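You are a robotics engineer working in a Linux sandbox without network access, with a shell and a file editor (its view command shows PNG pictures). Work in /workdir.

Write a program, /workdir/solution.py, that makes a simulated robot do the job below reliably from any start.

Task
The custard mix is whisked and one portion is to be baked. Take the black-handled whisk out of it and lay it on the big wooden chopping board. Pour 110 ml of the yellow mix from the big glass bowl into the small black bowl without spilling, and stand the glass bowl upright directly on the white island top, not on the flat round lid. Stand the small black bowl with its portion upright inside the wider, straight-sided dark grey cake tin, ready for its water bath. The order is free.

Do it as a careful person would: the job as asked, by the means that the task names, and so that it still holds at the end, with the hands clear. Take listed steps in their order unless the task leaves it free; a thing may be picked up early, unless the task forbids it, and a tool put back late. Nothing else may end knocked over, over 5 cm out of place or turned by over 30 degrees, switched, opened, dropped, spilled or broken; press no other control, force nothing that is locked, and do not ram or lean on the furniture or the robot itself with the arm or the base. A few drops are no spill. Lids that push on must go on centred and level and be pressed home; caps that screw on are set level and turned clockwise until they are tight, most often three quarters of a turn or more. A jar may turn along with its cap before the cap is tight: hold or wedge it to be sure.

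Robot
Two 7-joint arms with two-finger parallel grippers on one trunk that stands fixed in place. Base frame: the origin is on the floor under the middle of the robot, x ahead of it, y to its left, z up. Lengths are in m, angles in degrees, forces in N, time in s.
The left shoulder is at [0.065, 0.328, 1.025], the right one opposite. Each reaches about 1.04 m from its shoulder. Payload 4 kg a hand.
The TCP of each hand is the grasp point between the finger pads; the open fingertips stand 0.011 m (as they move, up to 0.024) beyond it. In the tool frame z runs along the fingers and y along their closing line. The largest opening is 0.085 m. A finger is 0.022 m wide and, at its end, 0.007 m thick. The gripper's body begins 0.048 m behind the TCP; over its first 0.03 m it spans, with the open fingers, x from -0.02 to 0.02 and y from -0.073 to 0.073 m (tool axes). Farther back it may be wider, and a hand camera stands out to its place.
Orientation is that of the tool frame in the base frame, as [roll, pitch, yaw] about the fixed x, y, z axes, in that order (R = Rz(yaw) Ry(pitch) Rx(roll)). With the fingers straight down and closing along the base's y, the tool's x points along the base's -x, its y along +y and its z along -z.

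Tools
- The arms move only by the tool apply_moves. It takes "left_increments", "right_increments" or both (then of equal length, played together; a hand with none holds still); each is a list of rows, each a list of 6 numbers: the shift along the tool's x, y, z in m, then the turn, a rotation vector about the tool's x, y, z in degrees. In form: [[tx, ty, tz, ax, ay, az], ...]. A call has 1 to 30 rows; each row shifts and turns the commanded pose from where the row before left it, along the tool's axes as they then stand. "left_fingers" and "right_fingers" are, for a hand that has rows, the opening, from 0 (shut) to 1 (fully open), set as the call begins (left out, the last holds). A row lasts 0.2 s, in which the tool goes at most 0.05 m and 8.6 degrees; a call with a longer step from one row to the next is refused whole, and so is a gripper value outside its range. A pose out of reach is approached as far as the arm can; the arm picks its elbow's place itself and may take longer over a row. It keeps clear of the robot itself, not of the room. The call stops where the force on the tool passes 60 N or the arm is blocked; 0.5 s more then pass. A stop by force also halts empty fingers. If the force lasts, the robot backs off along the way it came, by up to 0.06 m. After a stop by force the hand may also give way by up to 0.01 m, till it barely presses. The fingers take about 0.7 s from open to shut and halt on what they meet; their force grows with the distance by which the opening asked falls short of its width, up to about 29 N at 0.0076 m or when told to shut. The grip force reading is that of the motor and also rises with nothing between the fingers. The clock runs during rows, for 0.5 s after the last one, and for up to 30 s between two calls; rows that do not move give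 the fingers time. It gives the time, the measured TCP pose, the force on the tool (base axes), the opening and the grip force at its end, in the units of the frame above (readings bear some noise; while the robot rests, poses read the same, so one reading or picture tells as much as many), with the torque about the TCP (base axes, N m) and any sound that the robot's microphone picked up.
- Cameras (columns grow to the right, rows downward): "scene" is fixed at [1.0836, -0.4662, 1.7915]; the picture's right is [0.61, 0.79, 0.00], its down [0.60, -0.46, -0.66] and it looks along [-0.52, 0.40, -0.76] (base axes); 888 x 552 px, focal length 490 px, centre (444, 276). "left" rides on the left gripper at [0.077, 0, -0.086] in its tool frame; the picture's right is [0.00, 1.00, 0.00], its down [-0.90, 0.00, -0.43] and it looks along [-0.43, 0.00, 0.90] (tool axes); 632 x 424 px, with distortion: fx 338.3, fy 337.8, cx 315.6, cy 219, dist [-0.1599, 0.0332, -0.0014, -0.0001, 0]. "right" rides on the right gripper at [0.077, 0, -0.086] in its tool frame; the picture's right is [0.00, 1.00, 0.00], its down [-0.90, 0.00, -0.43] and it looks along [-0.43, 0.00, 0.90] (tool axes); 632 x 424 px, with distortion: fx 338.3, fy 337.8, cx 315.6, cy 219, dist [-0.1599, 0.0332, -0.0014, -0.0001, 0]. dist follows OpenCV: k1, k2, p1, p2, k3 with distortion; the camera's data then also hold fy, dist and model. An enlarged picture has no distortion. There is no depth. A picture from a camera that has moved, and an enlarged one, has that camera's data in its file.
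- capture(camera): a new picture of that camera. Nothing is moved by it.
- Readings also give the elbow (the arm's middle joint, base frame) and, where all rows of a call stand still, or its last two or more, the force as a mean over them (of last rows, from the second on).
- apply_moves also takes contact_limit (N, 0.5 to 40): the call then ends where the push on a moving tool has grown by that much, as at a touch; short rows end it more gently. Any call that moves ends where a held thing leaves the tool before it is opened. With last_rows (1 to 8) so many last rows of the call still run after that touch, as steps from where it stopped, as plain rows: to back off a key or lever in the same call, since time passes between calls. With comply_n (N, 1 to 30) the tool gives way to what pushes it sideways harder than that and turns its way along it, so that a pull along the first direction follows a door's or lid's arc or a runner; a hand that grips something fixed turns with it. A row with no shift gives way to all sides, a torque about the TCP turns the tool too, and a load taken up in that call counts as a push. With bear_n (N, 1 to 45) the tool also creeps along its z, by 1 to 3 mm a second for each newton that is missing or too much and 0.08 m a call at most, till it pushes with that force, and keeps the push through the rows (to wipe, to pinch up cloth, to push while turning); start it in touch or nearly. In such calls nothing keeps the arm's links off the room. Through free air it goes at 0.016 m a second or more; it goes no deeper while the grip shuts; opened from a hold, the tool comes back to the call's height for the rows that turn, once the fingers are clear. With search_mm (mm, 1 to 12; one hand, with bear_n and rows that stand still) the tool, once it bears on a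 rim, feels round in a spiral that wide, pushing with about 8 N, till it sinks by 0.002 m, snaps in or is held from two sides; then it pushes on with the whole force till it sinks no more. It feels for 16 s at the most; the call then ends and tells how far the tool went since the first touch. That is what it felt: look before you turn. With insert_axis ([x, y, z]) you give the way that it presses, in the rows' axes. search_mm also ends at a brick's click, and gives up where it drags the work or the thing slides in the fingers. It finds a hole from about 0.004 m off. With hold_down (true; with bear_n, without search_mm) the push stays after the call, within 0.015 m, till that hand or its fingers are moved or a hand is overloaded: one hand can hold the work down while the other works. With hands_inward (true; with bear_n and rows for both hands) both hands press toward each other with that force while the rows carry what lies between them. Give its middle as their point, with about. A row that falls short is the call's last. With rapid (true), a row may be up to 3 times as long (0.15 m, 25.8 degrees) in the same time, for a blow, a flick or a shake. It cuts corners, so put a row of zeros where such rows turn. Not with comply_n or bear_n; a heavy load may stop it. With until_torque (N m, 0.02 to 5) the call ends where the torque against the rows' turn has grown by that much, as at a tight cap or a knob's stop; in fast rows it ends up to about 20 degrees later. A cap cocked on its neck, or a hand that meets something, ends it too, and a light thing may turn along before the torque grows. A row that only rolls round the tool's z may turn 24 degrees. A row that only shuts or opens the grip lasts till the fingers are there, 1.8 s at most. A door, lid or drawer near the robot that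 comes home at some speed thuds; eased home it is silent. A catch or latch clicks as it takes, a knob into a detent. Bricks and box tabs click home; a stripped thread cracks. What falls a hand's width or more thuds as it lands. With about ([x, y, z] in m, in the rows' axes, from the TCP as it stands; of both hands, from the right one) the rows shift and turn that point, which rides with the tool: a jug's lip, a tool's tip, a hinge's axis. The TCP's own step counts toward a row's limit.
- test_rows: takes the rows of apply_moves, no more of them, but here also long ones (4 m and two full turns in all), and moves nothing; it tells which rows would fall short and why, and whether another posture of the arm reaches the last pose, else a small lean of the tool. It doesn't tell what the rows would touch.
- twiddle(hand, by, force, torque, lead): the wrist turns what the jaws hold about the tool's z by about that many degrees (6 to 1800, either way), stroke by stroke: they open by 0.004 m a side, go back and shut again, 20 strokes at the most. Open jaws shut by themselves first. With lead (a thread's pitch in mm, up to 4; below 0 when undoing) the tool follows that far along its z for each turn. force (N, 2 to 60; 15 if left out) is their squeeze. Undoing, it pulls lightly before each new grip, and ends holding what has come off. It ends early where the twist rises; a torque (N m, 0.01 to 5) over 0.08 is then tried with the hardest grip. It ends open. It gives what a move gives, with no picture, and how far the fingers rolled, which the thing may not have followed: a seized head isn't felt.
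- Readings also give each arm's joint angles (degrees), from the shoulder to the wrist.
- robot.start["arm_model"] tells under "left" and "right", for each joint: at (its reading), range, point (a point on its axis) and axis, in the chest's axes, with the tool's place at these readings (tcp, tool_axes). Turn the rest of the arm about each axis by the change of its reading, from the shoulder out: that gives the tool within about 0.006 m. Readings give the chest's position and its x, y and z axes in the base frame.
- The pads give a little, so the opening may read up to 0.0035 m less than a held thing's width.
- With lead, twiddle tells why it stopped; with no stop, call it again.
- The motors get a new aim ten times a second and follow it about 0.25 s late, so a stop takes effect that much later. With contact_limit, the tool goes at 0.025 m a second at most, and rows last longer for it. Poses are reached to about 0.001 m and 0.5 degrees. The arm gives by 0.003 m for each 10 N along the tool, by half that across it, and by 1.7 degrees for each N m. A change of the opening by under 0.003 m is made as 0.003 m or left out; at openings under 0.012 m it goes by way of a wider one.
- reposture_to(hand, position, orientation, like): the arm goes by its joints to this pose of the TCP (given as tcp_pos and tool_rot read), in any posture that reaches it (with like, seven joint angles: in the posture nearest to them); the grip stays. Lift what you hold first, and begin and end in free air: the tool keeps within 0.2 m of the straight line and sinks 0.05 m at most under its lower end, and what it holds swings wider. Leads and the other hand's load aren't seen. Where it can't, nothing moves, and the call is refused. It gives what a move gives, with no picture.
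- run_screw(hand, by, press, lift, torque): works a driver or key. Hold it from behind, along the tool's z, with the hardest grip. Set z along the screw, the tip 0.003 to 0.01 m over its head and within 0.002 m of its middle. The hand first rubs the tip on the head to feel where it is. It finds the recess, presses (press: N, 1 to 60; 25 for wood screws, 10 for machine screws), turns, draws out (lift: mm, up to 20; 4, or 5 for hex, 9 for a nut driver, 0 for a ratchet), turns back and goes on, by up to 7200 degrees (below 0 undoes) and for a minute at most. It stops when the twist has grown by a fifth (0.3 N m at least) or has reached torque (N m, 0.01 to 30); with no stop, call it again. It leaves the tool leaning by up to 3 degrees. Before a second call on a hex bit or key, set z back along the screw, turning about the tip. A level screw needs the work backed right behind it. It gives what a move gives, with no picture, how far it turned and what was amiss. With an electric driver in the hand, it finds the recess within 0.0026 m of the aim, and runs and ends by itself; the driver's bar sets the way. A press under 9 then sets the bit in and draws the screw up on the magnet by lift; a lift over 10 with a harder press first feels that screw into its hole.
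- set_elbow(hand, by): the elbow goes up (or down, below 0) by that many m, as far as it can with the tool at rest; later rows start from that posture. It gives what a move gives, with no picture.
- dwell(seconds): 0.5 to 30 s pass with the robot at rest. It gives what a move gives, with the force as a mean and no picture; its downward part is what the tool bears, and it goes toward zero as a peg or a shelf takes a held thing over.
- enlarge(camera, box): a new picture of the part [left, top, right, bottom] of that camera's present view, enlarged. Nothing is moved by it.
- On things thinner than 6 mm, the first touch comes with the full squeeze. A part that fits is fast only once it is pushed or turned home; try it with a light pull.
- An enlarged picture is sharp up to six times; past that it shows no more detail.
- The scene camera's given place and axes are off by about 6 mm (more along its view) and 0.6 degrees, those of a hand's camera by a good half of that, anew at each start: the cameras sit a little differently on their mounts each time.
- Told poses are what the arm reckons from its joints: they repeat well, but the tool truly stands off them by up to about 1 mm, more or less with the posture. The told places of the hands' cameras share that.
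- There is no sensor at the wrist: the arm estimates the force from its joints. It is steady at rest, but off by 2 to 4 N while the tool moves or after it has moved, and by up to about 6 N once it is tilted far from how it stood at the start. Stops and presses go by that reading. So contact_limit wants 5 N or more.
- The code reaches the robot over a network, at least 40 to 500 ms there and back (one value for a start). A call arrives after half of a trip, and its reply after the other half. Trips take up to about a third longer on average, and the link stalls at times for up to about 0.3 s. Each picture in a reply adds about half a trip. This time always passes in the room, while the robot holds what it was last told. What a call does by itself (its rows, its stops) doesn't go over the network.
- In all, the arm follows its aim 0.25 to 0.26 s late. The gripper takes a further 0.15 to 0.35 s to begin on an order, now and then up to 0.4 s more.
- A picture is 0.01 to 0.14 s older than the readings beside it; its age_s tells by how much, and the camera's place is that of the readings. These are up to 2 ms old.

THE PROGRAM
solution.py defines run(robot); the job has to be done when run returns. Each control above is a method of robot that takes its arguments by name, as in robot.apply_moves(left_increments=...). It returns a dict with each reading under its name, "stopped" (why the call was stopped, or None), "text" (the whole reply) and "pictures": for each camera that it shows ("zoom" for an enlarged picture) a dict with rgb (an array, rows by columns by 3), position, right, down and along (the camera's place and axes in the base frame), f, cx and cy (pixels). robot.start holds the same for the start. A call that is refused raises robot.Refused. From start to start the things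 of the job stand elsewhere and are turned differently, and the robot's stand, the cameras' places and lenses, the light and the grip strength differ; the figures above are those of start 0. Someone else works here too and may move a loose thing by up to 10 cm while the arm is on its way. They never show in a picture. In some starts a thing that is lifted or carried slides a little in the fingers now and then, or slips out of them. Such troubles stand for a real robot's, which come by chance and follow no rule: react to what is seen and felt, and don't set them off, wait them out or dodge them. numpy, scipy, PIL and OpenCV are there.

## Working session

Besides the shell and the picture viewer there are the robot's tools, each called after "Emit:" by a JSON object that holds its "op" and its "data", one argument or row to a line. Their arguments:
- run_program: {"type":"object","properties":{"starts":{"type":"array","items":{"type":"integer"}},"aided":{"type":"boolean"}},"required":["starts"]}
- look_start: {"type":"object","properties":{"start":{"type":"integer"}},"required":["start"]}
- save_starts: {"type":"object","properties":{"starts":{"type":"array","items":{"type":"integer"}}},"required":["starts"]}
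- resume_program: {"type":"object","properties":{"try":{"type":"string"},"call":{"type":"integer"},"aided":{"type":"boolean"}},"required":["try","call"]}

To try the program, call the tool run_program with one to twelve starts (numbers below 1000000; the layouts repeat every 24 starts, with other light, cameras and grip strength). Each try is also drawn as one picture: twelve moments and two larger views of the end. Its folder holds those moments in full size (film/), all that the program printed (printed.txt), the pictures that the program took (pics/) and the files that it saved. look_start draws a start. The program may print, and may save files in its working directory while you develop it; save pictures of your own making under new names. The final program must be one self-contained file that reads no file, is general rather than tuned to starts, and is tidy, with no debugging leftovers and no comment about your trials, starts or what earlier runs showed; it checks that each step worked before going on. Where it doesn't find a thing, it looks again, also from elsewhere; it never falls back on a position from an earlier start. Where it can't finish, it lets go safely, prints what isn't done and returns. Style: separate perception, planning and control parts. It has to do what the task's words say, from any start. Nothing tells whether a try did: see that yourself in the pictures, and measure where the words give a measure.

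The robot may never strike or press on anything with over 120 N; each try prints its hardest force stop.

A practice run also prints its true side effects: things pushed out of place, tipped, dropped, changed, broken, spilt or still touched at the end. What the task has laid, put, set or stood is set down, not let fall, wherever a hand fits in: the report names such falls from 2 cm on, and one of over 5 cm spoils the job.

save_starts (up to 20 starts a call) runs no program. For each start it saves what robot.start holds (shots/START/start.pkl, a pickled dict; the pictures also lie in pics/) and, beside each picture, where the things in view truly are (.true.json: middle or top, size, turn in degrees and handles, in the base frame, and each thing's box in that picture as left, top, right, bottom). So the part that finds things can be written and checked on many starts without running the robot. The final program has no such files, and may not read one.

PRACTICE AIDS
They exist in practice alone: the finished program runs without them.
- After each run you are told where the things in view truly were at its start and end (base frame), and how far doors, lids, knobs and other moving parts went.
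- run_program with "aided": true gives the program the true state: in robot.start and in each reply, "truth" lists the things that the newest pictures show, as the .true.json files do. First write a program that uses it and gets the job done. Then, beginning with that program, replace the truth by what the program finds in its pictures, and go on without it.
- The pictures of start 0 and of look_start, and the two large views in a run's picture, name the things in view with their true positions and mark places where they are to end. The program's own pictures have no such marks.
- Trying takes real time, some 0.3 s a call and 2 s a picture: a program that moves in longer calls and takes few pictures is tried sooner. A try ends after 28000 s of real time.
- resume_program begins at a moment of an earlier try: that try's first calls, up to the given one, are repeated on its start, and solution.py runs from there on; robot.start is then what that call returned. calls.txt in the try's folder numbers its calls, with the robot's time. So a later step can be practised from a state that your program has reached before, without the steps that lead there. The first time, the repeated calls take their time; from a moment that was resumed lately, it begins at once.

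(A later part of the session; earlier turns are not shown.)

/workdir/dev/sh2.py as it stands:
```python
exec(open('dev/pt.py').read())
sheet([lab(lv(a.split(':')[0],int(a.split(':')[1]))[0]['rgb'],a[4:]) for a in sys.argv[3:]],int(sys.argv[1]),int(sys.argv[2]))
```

Emit:
{"op": "run_program", "data": {
  "starts": [0,1,2,3,4,5,6,7],
  "aided": true
}}

```text
start 0: the program ran to its end; ended at 203 s after 107 calls; force stops 0; side effects: none; picture: runs/010_start0/film.png
truly, at the start (base frame, m): whisk middle [0.572, 0.028, 0.999], turned 11.0 degrees; big chopping board top [0.612, -0.322, 0.959], turned 90.0 degrees; glass mixing bowl middle [0.647, 0.038, 0.96], turned 90.0 degrees; black bowl middle [0.466, 0.264, 0.945], turned -165.0 degrees; island top [0.83, 0.02, 0.91], turned 90.0 degrees; cake tin top [0.74, 0.31, 0.914], turned 90.0 degrees; bowl lid middle [0.632, 0.036, 0.915], turned 90.0 degrees; chopping board middle [0.612, -0.322, 0.935], turned 89.0 degrees
truly, at the end (base frame, m): whisk middle [0.615, -0.319, 0.983], turned 52.0 degrees; big chopping board top [0.612, -0.322, 0.959], turned 90.0 degrees; glass mixing bowl middle [0.866, -0.014, 0.957], turned 90.0 degrees; black bowl middle [0.747, 0.312, 0.949], turned -153.0 degrees; island top [0.83, 0.02, 0.91], turned 90.0 degrees; cake tin top [0.74, 0.31, 0.914], turned 90.0 degrees; chopping board middle [0.612, -0.322, 0.935], turned 89.0 degrees; sieve middle [0.675, 0.531, 0.932], turned -153.0 degrees; cake tin middle [0.74, 0.31, 0.947], turned 90.0 degrees
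truly, parts that move: kitchen timer dial turns from 0 (shut) to 355 (open) degrees: 0 at the start, 0 to 0 on the way, 0 at the end
RESULT poured 116.5 fill 534.4019736111393 heading 0.0 tilt 26.4 trip 0.26 looks 11

start 1: the program ran to its end; ended at 237 s after 121 calls; force stops 0; side effects: none; picture: runs/010_start1/film.png
truly, at the start (base frame, m): whisk middle [0.522, 0.028, 0.999], turned 11.0 degrees; big chopping board top [0.562, -0.322, 0.959], turned 90.0 degrees; glass mixing bowl middle [0.597, 0.038, 0.96], turned 90.0 degrees; black bowl middle [0.409, 0.253, 0.945], turned 170.0 degrees; island top [0.78, 0.02, 0.91], turned 90.0 degrees; cake tin top [0.69, 0.31, 0.914], turned 90.0 degrees; bowl lid middle [0.582, 0.036, 0.915], turned 90.0 degrees; chopping board middle [0.562, -0.322, 0.935], turned 89.0 degrees; cake tin middle [0.69, 0.31, 0.947], turned 90.0 degrees; sieve middle [0.625, 0.531, 0.932], turned -153.0 degrees
truly, at the end (base frame, m): whisk middle [0.556, -0.322, 0.983], turned -58.0 degrees; big chopping board top [0.562, -0.322, 0.959], turned 90.0 degrees; glass mixing bowl middle [0.808, -0.026, 0.957], turned 90.0 degrees; black bowl middle [0.691, 0.313, 0.949], turned 179.0 degrees; island top [0.78, 0.02, 0.91], turned 90.0 degrees; cake tin top [0.69, 0.31, 0.914], turned 90.0 degrees; chopping board middle [0.562, -0.322, 0.935], turned 89.0 degrees; sieve middle [0.625, 0.531, 0.932], turned -153.0 degrees; cake tin middle [0.69, 0.31, 0.947], turned 90.0 degrees
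truly, parts that move: kitchen timer dial turns from 0 (shut) to 355 (open) degrees: 0 at the start, 0 to 0 on the way, 0 at the end
RESULT poured 135.3 fill 518.6341388236411 heading 0.0 tilt 30.3 trip 0.39 looks 18

start 2: the program ran to its end; ended at 215 s after 114 calls; force stops 0; side effects: none; picture: runs/010_start2/film.png
truly, at the start (base frame, m): whisk middle [0.522, 0.078, 0.999], turned 11.0 degrees; big chopping board top [0.562, -0.272, 0.959], turned 90.0 degrees; glass mixing bowl middle [0.597, 0.088, 0.96], turned 90.0 degrees; black bowl middle [0.445, 0.319, 0.945], turned -98.0 degrees; island top [0.78, 0.07, 0.91], turned 90.0 degrees; cake tin top [0.69, 0.36, 0.914], turned 90.0 degrees; bowl lid middle [0.582, 0.086, 0.915], turned 90.0 degrees; chopping board middle [0.562, -0.272, 0.935], turned 89.0 degrees
truly, at the end (base frame, m): whisk middle [0.553, -0.269, 0.983], turned -59.0 degrees; big chopping board top [0.562, -0.272, 0.959], turned 90.0 degrees; glass mixing bowl middle [0.82, 0.029, 0.957], turned 94.0 degrees; black bowl middle [0.698, 0.361, 0.949], turned -89.0 degrees; island top [0.78, 0.07, 0.91], turned 90.0 degrees; cake tin top [0.69, 0.36, 0.914], turned 90.0 degrees; chopping board middle [0.562, -0.272, 0.935], turned 89.0 degrees; sieve middle [0.625, 0.581, 0.932], turned -153.0 degrees; cake tin middle [0.69, 0.36, 0.947], turned 90.0 degrees; measuring jug middle [0.617, -0.538, 0.969], turned -5.0 degrees
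truly, parts that move: kitchen timer dial turns from 0 (shut) to 355 (open) degrees: 0 at the start, 0 to 0 on the way, 0 at the end
RESULT poured 115.0 fill 454.58034931030306 heading 0.0 tilt 32.2 trip 0.25 looks 13

start 3: the program ran to its end; ended at 202 s after 124 calls; force stops 0; side effects: none; picture: runs/010_start3/film.png
truly, at the start (base frame, m): whisk middle [0.472, -0.022, 0.999], turned 11.0 degrees; big chopping board top [0.512, -0.372, 0.959], turned 90.0 degrees; glass mixing bowl middle [0.547, -0.012, 0.96], turned 90.0 degrees; black bowl middle [0.372, 0.205, 0.945], turned -174.0 degrees; island top [0.73, -0.03, 0.91], turned 90.0 degrees; cake tin top [0.64, 0.26, 0.914], turned 90.0 degrees; bowl lid middle [0.532, -0.014, 0.915], turned 90.0 degrees; chopping board middle [0.512, -0.372, 0.935], turned 89.0 degrees; cake tin middle [0.64, 0.26, 0.947], turned 90.0 degrees; sieve middle [0.575, 0.481, 0.932], turned -153.0 degrees
truly, at the end (base frame, m): whisk middle [0.518, -0.372, 0.983], turned -55.0 degrees; big chopping board top [0.512, -0.372, 0.959], turned 90.0 degrees; glass mixing bowl middle [0.767, -0.055, 0.957], turned 91.0 degrees; black bowl middle [0.647, 0.262, 0.949], turned -161.0 degrees; island top [0.73, -0.03, 0.91], turned 90.0 degrees; cake tin top [0.64, 0.26, 0.914], turned 90.0 degrees; chopping board middle [0.512, -0.372, 0.935], turned 89.0 degrees; sieve middle [0.575, 0.481, 0.932], turned -153.0 degrees; cake tin middle [0.64, 0.26, 0.947], turned 90.0 degrees; bowl lid middle [0.532, -0.014, 0.915], turned 90.0 degrees; spent vanilla pod middle [0.724, -0.301, 0.912], turned 94.0 degrees
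truly, parts that move: kitchen timer dial turns from 0 (shut) to 355 (open) degrees: 0 at the start, 0 to 0 on the way, 0 at the end
RESULT poured 116.3 fill 680.1218491190149 heading 0.0 tilt 24.3 trip 0.16 looks 23

start 4: the program ran to its end; ended at 206 s after 118 calls; force stops 0; side effects: none; picture: runs/010_start4/film.png
truly, at the start (base frame, m): whisk middle [0.572, 0.028, 0.999], turned 11.0 degrees; big chopping board top [0.612, -0.322, 0.959], turned 90.0 degrees; glass mixing bowl middle [0.647, 0.038, 0.96], turned 90.0 degrees; black bowl middle [0.469, 0.247, 0.945], turned -176.0 degrees; island top [0.83, 0.02, 0.91], turned 90.0 degrees; cake tin top [0.74, 0.31, 0.914], turned 90.0 degrees; bowl lid middle [0.632, 0.036, 0.915], turned 90.0 degrees; chopping board middle [0.612, -0.322, 0.935], turned 89.0 degrees; cake tin middle [0.74, 0.31, 0.947], turned 90.0 degrees; sieve middle [0.675, 0.531, 0.932], turned -153.0 degrees
truly, at the end (base frame, m): whisk middle [0.601, -0.313, 0.983], turned -56.0 degrees; big chopping board top [0.612, -0.322, 0.959], turned 90.0 degrees; glass mixing bowl middle [0.856, -0.011, 0.957], turned 92.0 degrees; black bowl middle [0.742, 0.316, 0.949], turned -172.0 degrees; cake tin top [0.74, 0.31, 0.914], turned 90.0 degrees; chopping board middle [0.612, -0.322, 0.935], turned 89.0 degrees; sieve middle [0.675, 0.531, 0.932], turned -153.0 degrees; cake tin middle [0.74, 0.31, 0.947], turned 90.0 degrees
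truly, parts that move: kitchen timer dial turns from 0 (shut) to 355 (open) degrees: 0 at the start, 0 to 0 on the way, 0 at the end
RESULT poured 105.2 fill 713.7502823277929 heading 0.0 tilt 24.1 trip 0.21 looks 18

start 5: the program ran to its end; ended at 215 s after 112 calls; force stops 0; side effects: none; picture: runs/010_start5/film.png
truly, at the start (base frame, m): whisk middle [0.522, -0.022, 0.999], turned 11.0 degrees; big chopping board top [0.562, -0.372, 0.959], turned 90.0 degrees; glass mixing bowl middle [0.597, -0.012, 0.96], turned 90.0 degrees; black bowl middle [0.399, 0.203, 0.945], turned 91.0 degrees; island top [0.78, -0.03, 0.91], turned 90.0 degrees; cake tin top [0.69, 0.26, 0.914], turned 90.0 degrees; bowl lid middle [0.582, -0.014, 0.915], turned 90.0 degrees; chopping board middle [0.562, -0.372, 0.935], turned 89.0 degrees
truly, at the end (base frame, m): whisk middle [0.556, -0.373, 0.983], turned -58.0 degrees; big chopping board top [0.562, -0.372, 0.959], turned 90.0 degrees; glass mixing bowl middle [0.818, -0.049, 0.957], turned 89.0 degrees; black bowl middle [0.697, 0.26, 0.949], turned 103.0 degrees; island top [0.78, -0.03, 0.91], turned 90.0 degrees; cake tin top [0.69, 0.26, 0.914], turned 90.0 degrees; chopping board middle [0.562, -0.372, 0.935], turned 89.0 degrees; sieve middle [0.625, 0.481, 0.932], turned -153.0 degrees; cake tin middle [0.69, 0.26, 0.947], turned 90.0 degrees; bowl lid middle [0.581, -0.014, 0.915], turned 90.0 degrees
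truly, parts that move: kitchen timer dial turns from 0 (shut) to 355 (open) degrees: 0 at the start, 0 to 0 on the way, 0 at the end
RESULT poured 111.5 fill 604.2938946862155 heading 0.0 tilt 26.3 trip 0.26 looks 13

start 6: the program ran to its end; ended at 257 s after 131 calls; force stops 0; side effects: spilled 11 ml or g; something was spilt; picture: runs/010_start6/film.png
truly, at the start (base frame, m): whisk middle [0.472, 0.028, 0.999], turned 11.0 degrees; big chopping board top [0.512, -0.322, 0.959], turned 90.0 degrees; glass mixing bowl middle [0.547, 0.038, 0.96], turned 90.0 degrees; black bowl middle [0.348, 0.252, 0.945], turned 93.0 degrees; island top [0.73, 0.02, 0.91], turned 90.0 degrees; cake tin top [0.64, 0.31, 0.914], turned 90.0 degrees; bowl lid middle [0.532, 0.036, 0.915], turned 90.0 degrees; chopping board middle [0.512, -0.322, 0.935], turned 89.0 degrees; cake tin middle [0.64, 0.31, 0.947], turned 90.0 degrees
truly, at the end (base frame, m): whisk middle [0.519, -0.314, 0.983], turned -56.0 degrees; big chopping board top [0.512, -0.322, 0.959], turned 90.0 degrees; glass mixing bowl middle [0.775, -0.02, 0.957], turned 89.0 degrees; black bowl middle [0.655, 0.304, 0.949], turned 88.0 degrees; island top [0.73, 0.02, 0.91], turned 90.0 degrees; cake tin top [0.64, 0.31, 0.914], turned 90.0 degrees; chopping board middle [0.512, -0.322, 0.935], turned 89.0 degrees; sieve middle [0.575, 0.532, 0.932], turned -153.0 degrees; cake tin middle [0.64, 0.31, 0.947], turned 90.0 degrees; bowl lid middle [0.53, 0.036, 0.915], turned 90.0 degrees; measuring jug middle [0.567, -0.588, 0.969], turned -5.0 degrees; spent vanilla pod middle [0.724, -0.251, 0.912], turned 94.0 degrees
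truly, parts that move: kitchen timer dial turns from 0 (shut) to 355 (open) degrees: 0 at the start, 0 to 0 on the way, 0 at the end
RESULT poured 133.0 fill 603.6930561193993 heading 30.0 tilt 25.7 trip 0.34 looks 16
RESULT trouble at call 111 the black bowl slipped from the fingers

start 7: the program ran to its end; ended at 264 s after 152 calls; force stops 0; side effects: none; picture: runs/010_start7/film.png
truly, at the start (base frame, m): whisk middle [0.522, 0.078, 0.999], turned 11.0 degrees; big chopping board top [0.562, -0.272, 0.959], turned 90.0 degrees; glass mixing bowl middle [0.597, 0.088, 0.96], turned 90.0 degrees; black bowl middle [0.417, 0.322, 0.945], turned 102.0 degrees; island top [0.78, 0.07, 0.91], turned 90.0 degrees; cake tin top [0.69, 0.36, 0.914], turned 90.0 degrees; bowl lid middle [0.582, 0.086, 0.915], turned 90.0 degrees; chopping board middle [0.562, -0.272, 0.935], turned 89.0 degrees
truly, at the end (base frame, m): whisk middle [0.566, -0.273, 0.983], turned -58.0 degrees; big chopping board top [0.562, -0.272, 0.959], turned 90.0 degrees; glass mixing bowl middle [0.819, 0.044, 0.957], turned 89.0 degrees; black bowl middle [0.695, 0.357, 0.949], turned 109.0 degrees; island top [0.78, 0.07, 0.91], turned 90.0 degrees; cake tin top [0.69, 0.36, 0.914], turned 90.0 degrees; chopping board middle [0.562, -0.272, 0.935], turned 89.0 degrees; sieve middle [0.625, 0.581, 0.932], turned -153.0 degrees; cake tin middle [0.69, 0.36, 0.947], turned 90.0 degrees; measuring jug middle [0.617, -0.538, 0.969], turned -5.0 degrees
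truly, parts that move: kitchen timer dial turns from 0 (shut) to 355 (open) degrees: 0 at the start, 0 to 0 on the way, 0 at the end
RESULT trouble at call 42 the black bowl stands out of reach for pouring
RESULT poured 0.0 fill 151.33289785036726 heading None tilt 0.0 trip 0.29 looks 0
RESULT poured 105.3 fill 616.4556870380181 heading 0.0 tilt 26.5 trip 0.27 looks 19
```

```bash
cd /workdir; cat > dev/pourlog.sh <<'E'
#!/bin/bash
awk '/pouring_heading/{n=NR} {a[NR]=$0} /RESULT poured/{for(i=n-3;i<=NR;i++) print a[i]}' runs/$1/log.txt | grep -v "fit_dark_rim\|capture\|enlarge" | sed 's/J\[[^]]*\]//g; s/custard_in_black_bowl/LEVEL/; s/mixing bowl//' | cut -c1-150
E
chmod +x dev/pourlog.sh; dev/pourlog.sh 010_start1; dev/pourlog.sh 010_start6
```

```text
      fit_glass_rim -> (P[0.598 0.038 1.097] r[0.4 4.4 0. ], 0.676) [0.43s]
      custard_in_glass -> 428.373 [0.02s]
      pouring_heading -> 0.000 [0.01s]
 43  108.7 apply_ l n30 [0.2416, 0.3565, 1.0972] F[-1, 2, -8] w0.0073  r n30 [0.2417, 0.1477, 1.099] F[3, -5, -8] w0.0073   
      TRUTH glass  [0.258, 0.253, 1.056] 19
      fit_glass_rim -> (P[0.268 0.25  1.097] r[ 0.6 17.  -0.1], 0.714) [0.46s]
      custard_in_glass -> 527.493 [0.02s]
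      black_bowl_under_lip -> [0.404 0.253 0.91 ] [0.07s]
 46  112.2 apply_ l n5 [0.2504, 0.3599, 1.0903] F[-2, 2, -7] w0.0073  r n5 [0.2517, 0.1511, 1.0939] F[0, -4, -6] w0.0073   
      TRUTH glass  [0.263, 0.256, 1.049] 25
      TRUTH glass  [0.262, 0.256, 1.048] 25
      fit_glass_rim -> (P[0.278 0.254 1.087] r[ 0.5 23.5 -0.1], 0.661) [0.37s]
      custard_in_glass -> 518.634 [0.02s]
      black_bowl_under_lip -> [0.404 0.253 0.91 ] [0.08s]
 49  115.2 apply_ l n3 [0.2528, 0.3589, 1.0919] F[-2, 2, -7] w0.0073  r n3 [0.2548, 0.1498, 1.0966] F[0, -4, -6] w0.0073   
      TRUTH glass  [0.263, 0.255, 1.05] 28
      LEVEL -> ([0.408 0.256 0.91 ], False, None) [0.06s]
      estimate -> (0.000, 0.000, 518.634, 10.000) [0.00s]
      estimate -> (0.000, 0.000, 518.634, 10.000) [0.00s]
      wanted_tilt -> 30.237 [0.00s]
 51  117.6 apply_ l n4 [0.2544, 0.3591, 1.0927] F[-2, 2, -7] w0.0073  r n4 [0.2571, 0.1501, 1.0974] F[0, -3, -6] w0.0073   
      TRUTH glass  [0.263, 0.255, 1.051] 30
      LEVEL -> ([0.409 0.248 0.91 ], False, None) [0.05s]
      estimate -> (0.000, 0.000, 518.634, 10.000) [0.00s]
      estimate -> (0.000, 0.000, 518.634, 10.000) [0.00s]
      wanted_tilt -> 30.237 [0.00s]
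 53  119.9 apply_ l n4 [0.2566, 0.3589, 1.0934] F[-2, 3, -7] w0.0073  r n4 [0.2586, 0.1498, 1.0978] F[0, -3, -6] w0.0073   
      TRUTH glass  [0.264, 0.255, 1.051] 32
      LEVEL -> ([0.407 0.256 0.91 ], False, None) [0.06s]
      estimate -> (20.530, 5.301, 518.634, 10.000) [0.00s]
      estimate -> (25.300, 4.186, 518.634, 10.000) [0.00s]
      wanted_tilt -> 30.972 [0.00s]
 55  121.7 apply_ l n2 [0.2568, 0.3588, 1.0938] F[-2, 2, -7] w0.0073  r n2 [0.2597, 0.1495, 1.0979] F[1, -3, -7] w0.0073   
      LEVEL -> ([0.409 0.248 0.91 ], False, None) [0.06s]
      estimate -> (40.821, 6.563, 518.634, 10.000) [0.00s]
      estimate -> (46.683, 5.095, 518.634, 10.000) [0.00s]
      wanted_tilt -> 31.625 [0.00s]
 57  123.7 apply_ l n2 [0.2582, 0.3591, 1.0939] F[-2, 2, -7] w0.0073  r n2 [0.2608, 0.1499, 1.0984] F[0, -4, -7] w0.0073   
      TRUTH glass  [0.265, 0.255, 1.051] 33
      LEVEL -> ([0.407 0.256 0.91 ], False, None) [0.06s]
      estimate -> (44.233, 5.789, 497.634, 10.000) [0.00s]
      estimate -> (49.427, 4.540, 497.634, 10.000) [0.00s]
      wanted_tilt -> 32.372 [0.00s]
 59  125.6 apply_ l n2 [0.2594, 0.3592, 1.094] F[-2, 3, -8] w0.0073  r n2 [0.2615, 0.15, 1.0987] F[1, -3, -6] w0.0073   
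      TRUTH glass  [0.265, 0.255, 1.052] 34
      LEVEL -> ([0.409 0.248 0.91 ], False, None) [0.06s]
      estimate -> (43.811, 5.830, 473.634, 10.000) [0.00s]
      estimate -> (49.041, 4.570, 473.634, 10.000) [0.00s]
      wanted_tilt -> 33.145 [0.00s]
 61  127.6 apply_ l n2 [0.2603, 0.3587, 1.0942] F[-2, 2, -7] w0.0073  r n2 [0.263, 0.1497, 1.0983] F[1, -4, -6] w0.0073   
      TRUTH glass  [0.266, 0.255, 1.051] 34
      TRUTH glass  [0.266, 0.255, 1.052] 34
      LEVEL -> ([0.407 0.256 0.91 ], True, 36.167) [0.06s]
      estimate -> (56.784, 6.284, 464.779, 10.000) [0.00s]
      estimate -> (62.769, 4.953, 465.382, 10.000) [0.00s]
      wanted_tilt -> 33.900 [0.00s]
 63  129.5 apply_ l n2 [0.2611, 0.3592, 1.0952] F[-2, 3, -7] w0.0073  r n2 [0.2637, 0.1503, 1.0997] F[0, -4, -6] w0.0073   
      TRUTH glass  [0.266, 0.255, 1.053] 35
      TRUTH glass  [0.266, 0.255, 1.052] 35
      LEVEL -> ([0.409 0.248 0.91 ], True, 55.879) [0.06s]
      estimate -> (77.612, 6.641, 465.003, 10.000) [0.00s]
      estimate -> (83.540, 5.151, 465.003, 10.000) [0.00s]
      wanted_tilt -> 34.593 [0.00s]
 65  131.5 apply_ l n2 [0.262, 0.359, 1.0955] F[-3, 2, -6] w0.0073  r n2 [0.2642, 0.1498, 1.1001] F[1, -4, -6] w0.0073   
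      TRUTH glass  [0.266, 0.255, 1.053] 36
      TRUTH glass  [0.267, 0.255, 1.053] 36
      LEVEL -> ([0.407 0.256 0.91 ], True, 93.083) [0.05s]
      estimate -> (106.611, 6.479, 474.219, 10.000) [0.00s]
      estimate -> (112.400, 5.036, 474.219, 10.000) [0.00s]
      wanted_tilt -> 34.257 [0.00s]
      LEVEL -> ([0.409 0.248 0.91 ], True, 95.824) [0.06s]
      estimate -> (115.945, 5.419, 479.349, 10.000) [0.00s]
 68  134.4 apply_ l n3 [0.2556, 0.3593, 1.094] F[-1, 3, -6] w0.0073  r n3 [0.2584, 0.15, 1.0984] F[1, -5, -5] w0.0073   
      TRUTH glass  [0.264, 0.255, 1.052] 31
 69  136.3 dwell  
      LEVEL -> ([0.407 0.255 0.91 ], True, None) [0.06s]
      LEVEL -> ([0.409 0.248 0.91 ], True, 53.799) [0.06s]
      LEVEL -> ([0.407 0.255 0.91 ], True, None) [0.07s]
      estimate -> (53.799, 0.000, 420.867, 10.000) [0.01s]
      estimate -> (53.799, 0.000, 420.867, 10.000) [0.01s]
      wanted_tilt -> 35.203 [0.01s]
 73  139.8 apply_ l n4 [0.2576, 0.3595, 1.0942] F[-2, 3, -6] w0.0073  r n4 [0.2601, 0.1501, 1.0987] F[0, -4, -6] w0.0073   
      TRUTH glass  [0.264, 0.255, 1.052] 33
      TRUTH glass  [0.265, 0.255, 1.052] 33
      LEVEL -> ([0.409 0.248 0.91 ], True, 52.413) [0.06s]
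      estimate -> (52.413, 0.000, 423.416, 8.000) [0.01s]
      estimate -> (52.413, 0.000, 423.416, 8.000) [0.01s]
      wanted_tilt -> 35.382 [0.01s]
 75  142.1 apply_ l n4 [0.2603, 0.3592, 1.0949] F[-2, 2, -8] w0.0073  r n4 [0.2631, 0.1501, 1.0989] F[1, -5, -6] w0.0073   
      TRUTH glass  [0.266, 0.255, 1.052] 35
      TRUTH glass  [0.266, 0.256, 1.052] 35
      LEVEL -> ([0.407 0.255 0.91 ], True, None) [0.05s]
      estimate -> (54.480, 0.789, 423.416, 8.000) [0.00s]
      estimate -> (53.670, 0.326, 417.044, 10.000) [0.00s]
      wanted_tilt -> 35.346 [0.00s]
 77  144.3 apply_ l n4 [0.2628, 0.3589, 1.0964] F[0, 2, -7] w0.0073  r n4 [0.266, 0.1495, 1.1003] F[0, -5, -6] w0.0073   
      TRUTH glass  [0.267, 0.255, 1.053] 37
      LEVEL -> ([0.408 0.248 0.91 ], True, 123.430) [0.05s]
      estimate -> (140.684, 5.930, 491.732, 8.000) [0.01s]
 79  146.5 apply_ l n3 [0.2567, 0.3588, 1.0937] F[0, 3, -5] w0.0073  r n3 [0.2596, 0.1496, 1.0984] F[1, -4, -6] w0.0073   
      TRUTH glass  [0.264, 0.255, 1.051] 32
 80  148.4 dwell  
      TRUTH glass  [0.264, 0.255, 1.052] 32
      LEVEL -> ([0.407 0.255 0.91 ], True, 137.831) [0.05s]
      LEVEL -> ([0.409 0.248 0.91 ], True, 132.825) [0.06s]
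RESULT poured 135.3 fill 518.6341388236411 heading 0.0 tilt 30.3 trip 0.39 looks 18
      TRUTH glass  [0.546, 0.037, 1.056] 2
      fit_glass_rim -> (P[0.558 0.037 1.096] r[-1.7  0.5  0. ], 0.560) [0.47s]
      custard_in_glass -> 665.712 [0.02s]
      pouring_heading -> 30.000 [0.03s]
 43  106.1 apply_ l n30 [0.1564, 0.2596, 1.0996] F[-2, 0, -7] w0.0064  r n30 [0.2605, 0.0758, 1.0917] F[3, -5, -10] w0.0069   
      TRUTH glass  [0.217, 0.172, 1.054] 19
      fit_glass_rim -> (P[0.237 0.186 1.095] r[-6.5 19.8 29.7], 0.771) [0.38s]
      custard_in_glass -> 550.644 [0.02s]
      black_bowl_under_lip -> [0.353 0.253 0.91 ] [0.07s]
 46  108.7 apply_ l n2 [0.1607, 0.2628, 1.0944] F[-3, 2, -6] w0.0064  r n2 [0.2636, 0.0786, 1.0827] F[3, -5, -10] w0.0069   
      TRUTH glass  [0.22, 0.176, 1.047] 20
      fit_glass_rim -> (P[0.241 0.189 1.083] r[-6.  19.7 29.8], 0.745) [0.41s]
      custard_in_glass -> 603.693 [0.02s]
      black_bowl_under_lip -> [0.353 0.252 0.91 ] [0.08s]
 49  111.8 apply_ l n4 [0.1652, 0.263, 1.1028] F[-2, 1, -6] w0.0064  r n4 [0.2661, 0.0781, 1.0883] F[4, -4, -11] w0.0069   
      TRUTH glass  [0.221, 0.174, 1.053] 25
      TRUTH glass  [0.22, 0.174, 1.053] 25
      LEVEL -> ([0.355 0.26  0.91 ], False, None) [0.06s]
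      estimate -> (0.000, 0.000, 603.693, 10.000) [0.00s]
      estimate -> (0.000, 0.000, 603.693, 10.000) [0.00s]
      wanted_tilt -> 27.924 [0.00s]
 51  113.9 apply_ l n4 [0.1672, 0.2648, 1.1039] F[-3, 1, -7] w0.0064  r n4 [0.2672, 0.0792, 1.0895] F[4, -4, -10] w0.0071   
      TRUTH glass  [0.221, 0.175, 1.054] 27
      LEVEL -> ([0.346 0.255 0.91 ], False, None) [0.05s]
      estimate -> (0.000, 0.000, 603.693, 10.000) [0.00s]
      estimate -> (0.000, 0.000, 603.693, 10.000) [0.00s]
      wanted_tilt -> 27.924 [0.00s]
 53  116.0 apply_ l n4 [0.168, 0.2654, 1.1048] F[-4, 3, -6] w0.0064  r n4 [0.2683, 0.08, 1.0905] F[4, -5, -11] w0.0071   
      TRUTH glass  [0.221, 0.175, 1.055] 28
      LEVEL -> ([0.355 0.26  0.91 ], False, None) [0.06s]
      estimate -> (21.704, 5.019, 603.693, 10.000) [0.00s]
      estimate -> (26.626, 3.892, 603.693, 10.000) [0.00s]
      wanted_tilt -> 28.625 [0.00s]
 55  117.8 apply_ l n2 [0.169, 0.2663, 1.1051] F[-2, 2, -7] w0.0064  r n2 [0.2692, 0.0804, 1.0909] F[4, -5, -12] w0.0071   
      TRUTH glass  [0.221, 0.176, 1.055] 29
      TRUTH glass  [0.221, 0.175, 1.055] 29
      LEVEL -> ([0.347 0.255 0.91 ], False, None) [0.06s]
      estimate -> (42.369, 6.505, 603.693, 10.000) [0.00s]
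      estimate -> (48.686, 4.934, 603.693, 10.000) [0.00s]
      wanted_tilt -> 29.219 [0.00s]
 57  119.5 apply_ l n2 [0.1702, 0.266, 1.1057] F[-1, 2, -7] w0.0064  r n2 [0.2704, 0.0802, 1.0914] F[4, -5, -12] w0.0071   
      TRUTH glass  [0.222, 0.175, 1.056] 29
      LEVEL -> ([0.355 0.259 0.91 ], False, None) [0.06s]
      estimate -> (47.256, 6.291, 585.693, 10.000) [0.00s]
      estimate -> (52.883, 4.901, 585.693, 10.000) [0.00s]
      wanted_tilt -> 29.833 [0.00s]
 59  121.3 apply_ l n2 [0.1704, 0.2668, 1.1059] F[-1, 3, -6] w0.0064  r n2 [0.2704, 0.081, 1.0918] F[4, -5, -11] w0.0071   
      TRUTH glass  [0.222, 0.176, 1.056] 30
      LEVEL -> ([0.347 0.256 0.91 ], True, 32.646) [0.06s]
      estimate -> (53.319, 6.299, 569.589, 10.000) [0.00s]
      estimate -> (58.953, 4.907, 569.589, 10.000) [0.00s]
      wanted_tilt -> 30.469 [0.00s]
 61  123.0 apply_ l n2 [0.1714, 0.2666, 1.1062] F[-2, 2, -6] w0.0064  r n2 [0.2713, 0.0812, 1.092] F[4, -4, -12] w0.0071   
      TRUTH glass  [0.222, 0.175, 1.056] 31
      LEVEL -> ([0.354 0.258 0.91 ], False, None) [0.05s]
      estimate -> (66.574, 6.293, 560.647, 10.000) [0.00s]
      estimate -> (72.693, 4.787, 560.647, 10.000) [0.00s]
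      wanted_tilt -> 31.135 [0.00s]
 63  124.8 apply_ l n2 [0.1721, 0.2669, 1.1061] F[-3, 6, -5] w0.0064  r n2 [0.2718, 0.0812, 1.0925] F[4, -6, -11] w0.0071   
      TRUTH glass  [0.222, 0.175, 1.056] 32
      TRUTH glass  [0.223, 0.175, 1.056] 32
      LEVEL -> ([0.347 0.256 0.91 ], True, 86.523) [0.07s]
      estimate -> (109.990, 7.435, 585.697, 10.000) [0.00s]
 65  126.7 apply_ l n3 [0.1664, 0.2642, 1.104] F[-3, 3, -6] w0.0064  r n3 [0.2679, 0.079, 1.0899] F[4, -3, -8] w0.0071   
      TRUTH glass  [0.22, 0.175, 1.054] 27
 66  128.6 dwell  
      LEVEL -> ([0.355 0.26  0.91 ], False, None) [0.06s]
      LEVEL -> ([0.346 0.255 0.91 ], True, 100.092) [0.06s]
      TRUTH glass  [0.22, 0.174, 1.054] 27
      LEVEL -> ([0.355 0.26  0.91 ], False, None) [0.06s]
      estimate -> (100.092, 0.000, 583.070, 10.000) [0.00s]
      estimate -> (100.092, 0.000, 583.070, 10.000) [0.01s]
      wanted_tilt -> 30.734 [0.01s]
 70  131.8 apply_ l n4 [0.1683, 0.2652, 1.1051] F[-3, 5, -5] w0.0064  r n4 [0.2687, 0.0793, 1.0911] F[5, -5, -8] w0.0071   
      TRUTH glass  [0.221, 0.175, 1.055] 28
      LEVEL -> ([0.347 0.255 0.91 ], True, 102.430) [0.06s]
      estimate -> (102.430, 0.000, 585.543, 10.000) [0.01s]
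      estimate -> (102.430, 0.000, 585.543, 10.000) [0.01s]
      wanted_tilt -> 30.662 [0.01s]
 72  133.9 apply_ l n4 [0.1708, 0.267, 1.1066] F[-2, 2, -6] w0.0064  r n4 [0.271, 0.0816, 1.0926] F[4, -4, -10] w0.0071   
      TRUTH glass  [0.222, 0.176, 1.056] 31
      TRUTH glass  [0.221, 0.176, 1.056] 31
      LEVEL -> ([0.354 0.258 0.91 ], False, None) [0.05s]
      estimate -> (105.293, 1.087, 585.543, 10.000) [0.01s]
      estimate -> (106.217, 0.957, 585.543, 10.000) [0.01s]
      wanted_tilt -> 30.662 [0.01s]
 74  135.7 apply_ l n2 [0.1714, 0.2667, 1.1068] F[-4, 2, -3] w0.0064  r n2 [0.2723, 0.0804, 1.091] F[6, -6, -12] w0.0071   
      TRUTH glass  [0.223, 0.174, 1.053] 32
      LEVEL -> ([0.347 0.255 0.91 ], True, 121.542) [0.05s]
      estimate -> (130.091, 3.286, 608.433, 8.000) [0.01s]
 76  137.7 apply_ l n3 [0.1653, 0.2636, 1.1048] F[-4, 3, -4] w0.0064  r n3 [0.2676, 0.0778, 1.0887] F[6, -5, -11] w0.0071   
      TRUTH glass  [0.221, 0.173, 1.051] 27
 77  139.6 dwell  
      LEVEL -> ([0.355 0.259 0.91 ], False, None) [0.06s]
      LEVEL -> ([0.346 0.255 0.91 ], True, 132.995) [0.05s]
RESULT poured 133.0 fill 603.6930561193993 heading 30.0 tilt 25.7 trip 0.34 looks 16
```

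View /workdir/runs/010_start6/film.png

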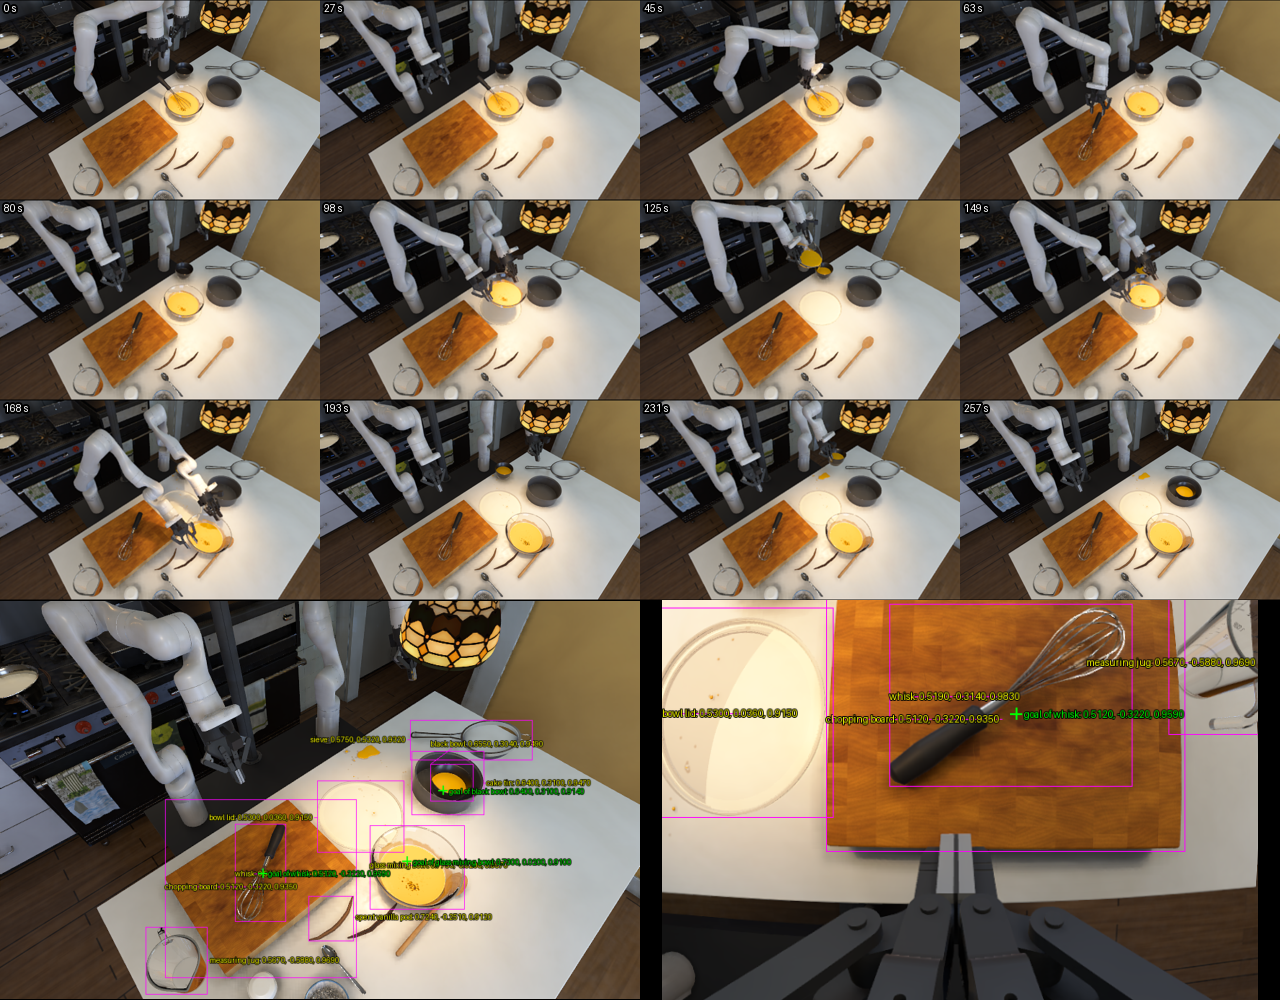

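```bash
cd /workdir; grep -v "spot_\|capture" runs/010_start6/log.txt | sed -n '/RESULT poured/,$p' | cut -c1-200 | sed -n 30,90p; python3 dev/sh2.py 6 250 010_start6:{54,56,58,60,62,64,67,68,69,71,73,75,78,79} 010_start1:{62,64,66,67,70,71,72,74,76,78}
```

```text
      fit_dark_rim cake tin -> (P[0.648 0.309 0.984] r[0. 0. 0.], 0.467) [0.05s]
      fit_dark_rim cake tin -> (P[0.634 0.317 0.984] r[0. 0. 0.], 0.925) [0.01s]
104  197.0 apply_ l n9 [0.2437, 0.2657, 1.1502] F[1, -3, -2] w0.0000 J[-4, -41, -9, 116, -8, 74, 4]  
      fit_dark_rim black bowl -> (P[0.353 0.253 0.98 ] r[0. 0. 0.], 0.642) [0.03s]
106  200.8 apply_ l n8 [0.3624, 0.325, 1.0266] F[1, -3, -3] w0.0320 J[5, -14, 22, 128, -22, 48, 34]  
      fit_dark_rim black bowl -> (P[0.35  0.249 0.98 ] r[0. 0. 0.], 0.436) [0.02s]
108  202.3 apply_ l n1 [0.359, 0.321, 1.0266] F[2, -2, -2] w0.0320 J[5, -14, 21, 129, -22, 48, 33]  
109  205.8 apply_ l n6 [0.358, 0.31, 0.9775] F[0, -1, -2] w0.0320 J[8, -10, 23, 136, -29, 38, 41]  
110  208.2 apply_ l n5 [0.3579, 0.31, 0.9786] F[0, 1, 0] w0.0028 J[8, -10, 23, 136, -29, 38, 41]  
      TRUTH black bowl [0.355, 0.252, 0.945] 0
111  210.9 apply_ l n11 [0.3578, 0.311, 1.0773] F[1, -1, -3] w0.0000 J[4, -18, 16, 121, -18, 57, 24] ['stopped in row 11 (left hand): the held thing left the tool; the commanded pose is now the measur
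      TRUTH black bowl [0.364, 0.326, 0.945] 0
RESULT trouble at call 111 the black bowl slipped from the fingers
112  213.3 apply_ l n5 [0.3579, 0.3109, 1.0777] F[0, -1, -3] w0.0320 J[4, -18, 16, 121, -18, 57, 24]  
113  215.3 apply_ l n6 [0.359, 0.322, 1.1261] F[2, -2, -4] w0.0320 J[3, -18, 17, 112, -16, 66, 22]  
114  217.3 apply_ l n5 [0.2392, 0.2665, 1.1498] F[0, -2, -2] w0.0000 J[-3, -41, -9, 116, -7, 74, 3]  
      fit_dark_rim black bowl -> (P[0.37 0.33 0.98] r[0. 0. 0.], 0.661) [0.03s]
116  221.1 apply_ l n9 [0.371, 0.2552, 1.0277] F[2, -1, 1] w0.0320 J[-26, -12, -51, 123, 16, 48, -31]  
      fit_dark_rim black bowl -> (P[0.367 0.334 0.98 ] r[0. 0. 0.], 0.391) [0.03s]
118  222.7 apply_ l n1 [0.3666, 0.2594, 1.027] F[1, -2, -1] w0.0320 J[-25, -13, -49, 124, 15, 47, -29]  
119  225.4 apply_ l n6 [0.3677, 0.2707, 0.9776] F[1, -1, 0] w0.0320 J[-31, -7, -57, 131, 25, 38, -41]  
120  227.9 apply_ l n5 [0.3666, 0.2709, 0.9789] F[1, -3, 1] w0.0080 J[-31, -8, -57, 131, 26, 38, -42]  
      TRUTH black bowl [0.371, 0.33, 0.946] 1
121  230.9 apply_ l n11 [0.367, 0.2712, 1.0777] F[0, -1, -4] w0.0076 J[-21, -17, -39, 117, 10, 56, -19]  
      TRUTH black bowl [0.373, 0.33, 1.042] 3
122  237.2 apply_ l n27 [0.6471, 0.2458, 1.078] F[1, -2, -4] w0.0076 J[-8, 30, -44, 76, 46, 69, -37]  
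      TRUTH black bowl [0.654, 0.305, 1.042] 3
      fit_dark_rim cake tin -> (P[0.634 0.316 0.984] r[0. 0. 0.], 0.448) [0.02s]
124  239.2 apply_ l n3 [0.6471, 0.2455, 1.0624] F[1, -2, -5] w0.0076 J[-10, 31, -46, 78, 48, 67, -39]  
      TRUTH black bowl [0.654, 0.305, 1.027] 3
125  244.2 apply_ l n30 [0.6473, 0.2449, 0.986] F[2, -4, -2] w0.0076 J[-8, 34, -41, 87, 53, 58, -48] ["stopped in row 21 (left hand): the force on the tool changed by as much as was asked; the command
      TRUTH black bowl [0.654, 0.304, 0.951] 2
      sink -> 0.004 [0.03s]
126  246.5 apply_ l n5 [0.6469, 0.2453, 0.9863] F[2, -4, 0] w0.0320 J[-8, 34, -41, 87, 53, 57, -47]  
      TRUTH black bowl [0.655, 0.304, 0.949] 0
127  248.5 apply_ l n6 [0.6466, 0.234, 1.0353] F[0, -2, -2] w0.0320 J[-7, 32, -43, 81, 48, 64, -42]  
128  250.8 apply_ l n7 [0.5359, 0.3115, 1.149] F[2, -1, -3] w0.0000 J[-50, 4, -55, 93, 6, 54, -6]  
      fit_dark_rim cake tin -> (P[0.647 0.308 0.984] r[0. 0. 0.], 0.550) [0.04s]
      portion_in_tin -> True [0.13s]
130  253.6 apply_ l n6 [0.3805, 0.3802, 1.191] F[1, -1, -1] w0.0000 J[-56, -18, -24, 98, -20, 78, 32]  
131  256.4 repost l n0 [0.3802, 0.3794, 1.1906] F[1, -1, -2] w0.0000 J[-16, -16, 0, 98, -7, 73, 16]  
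```

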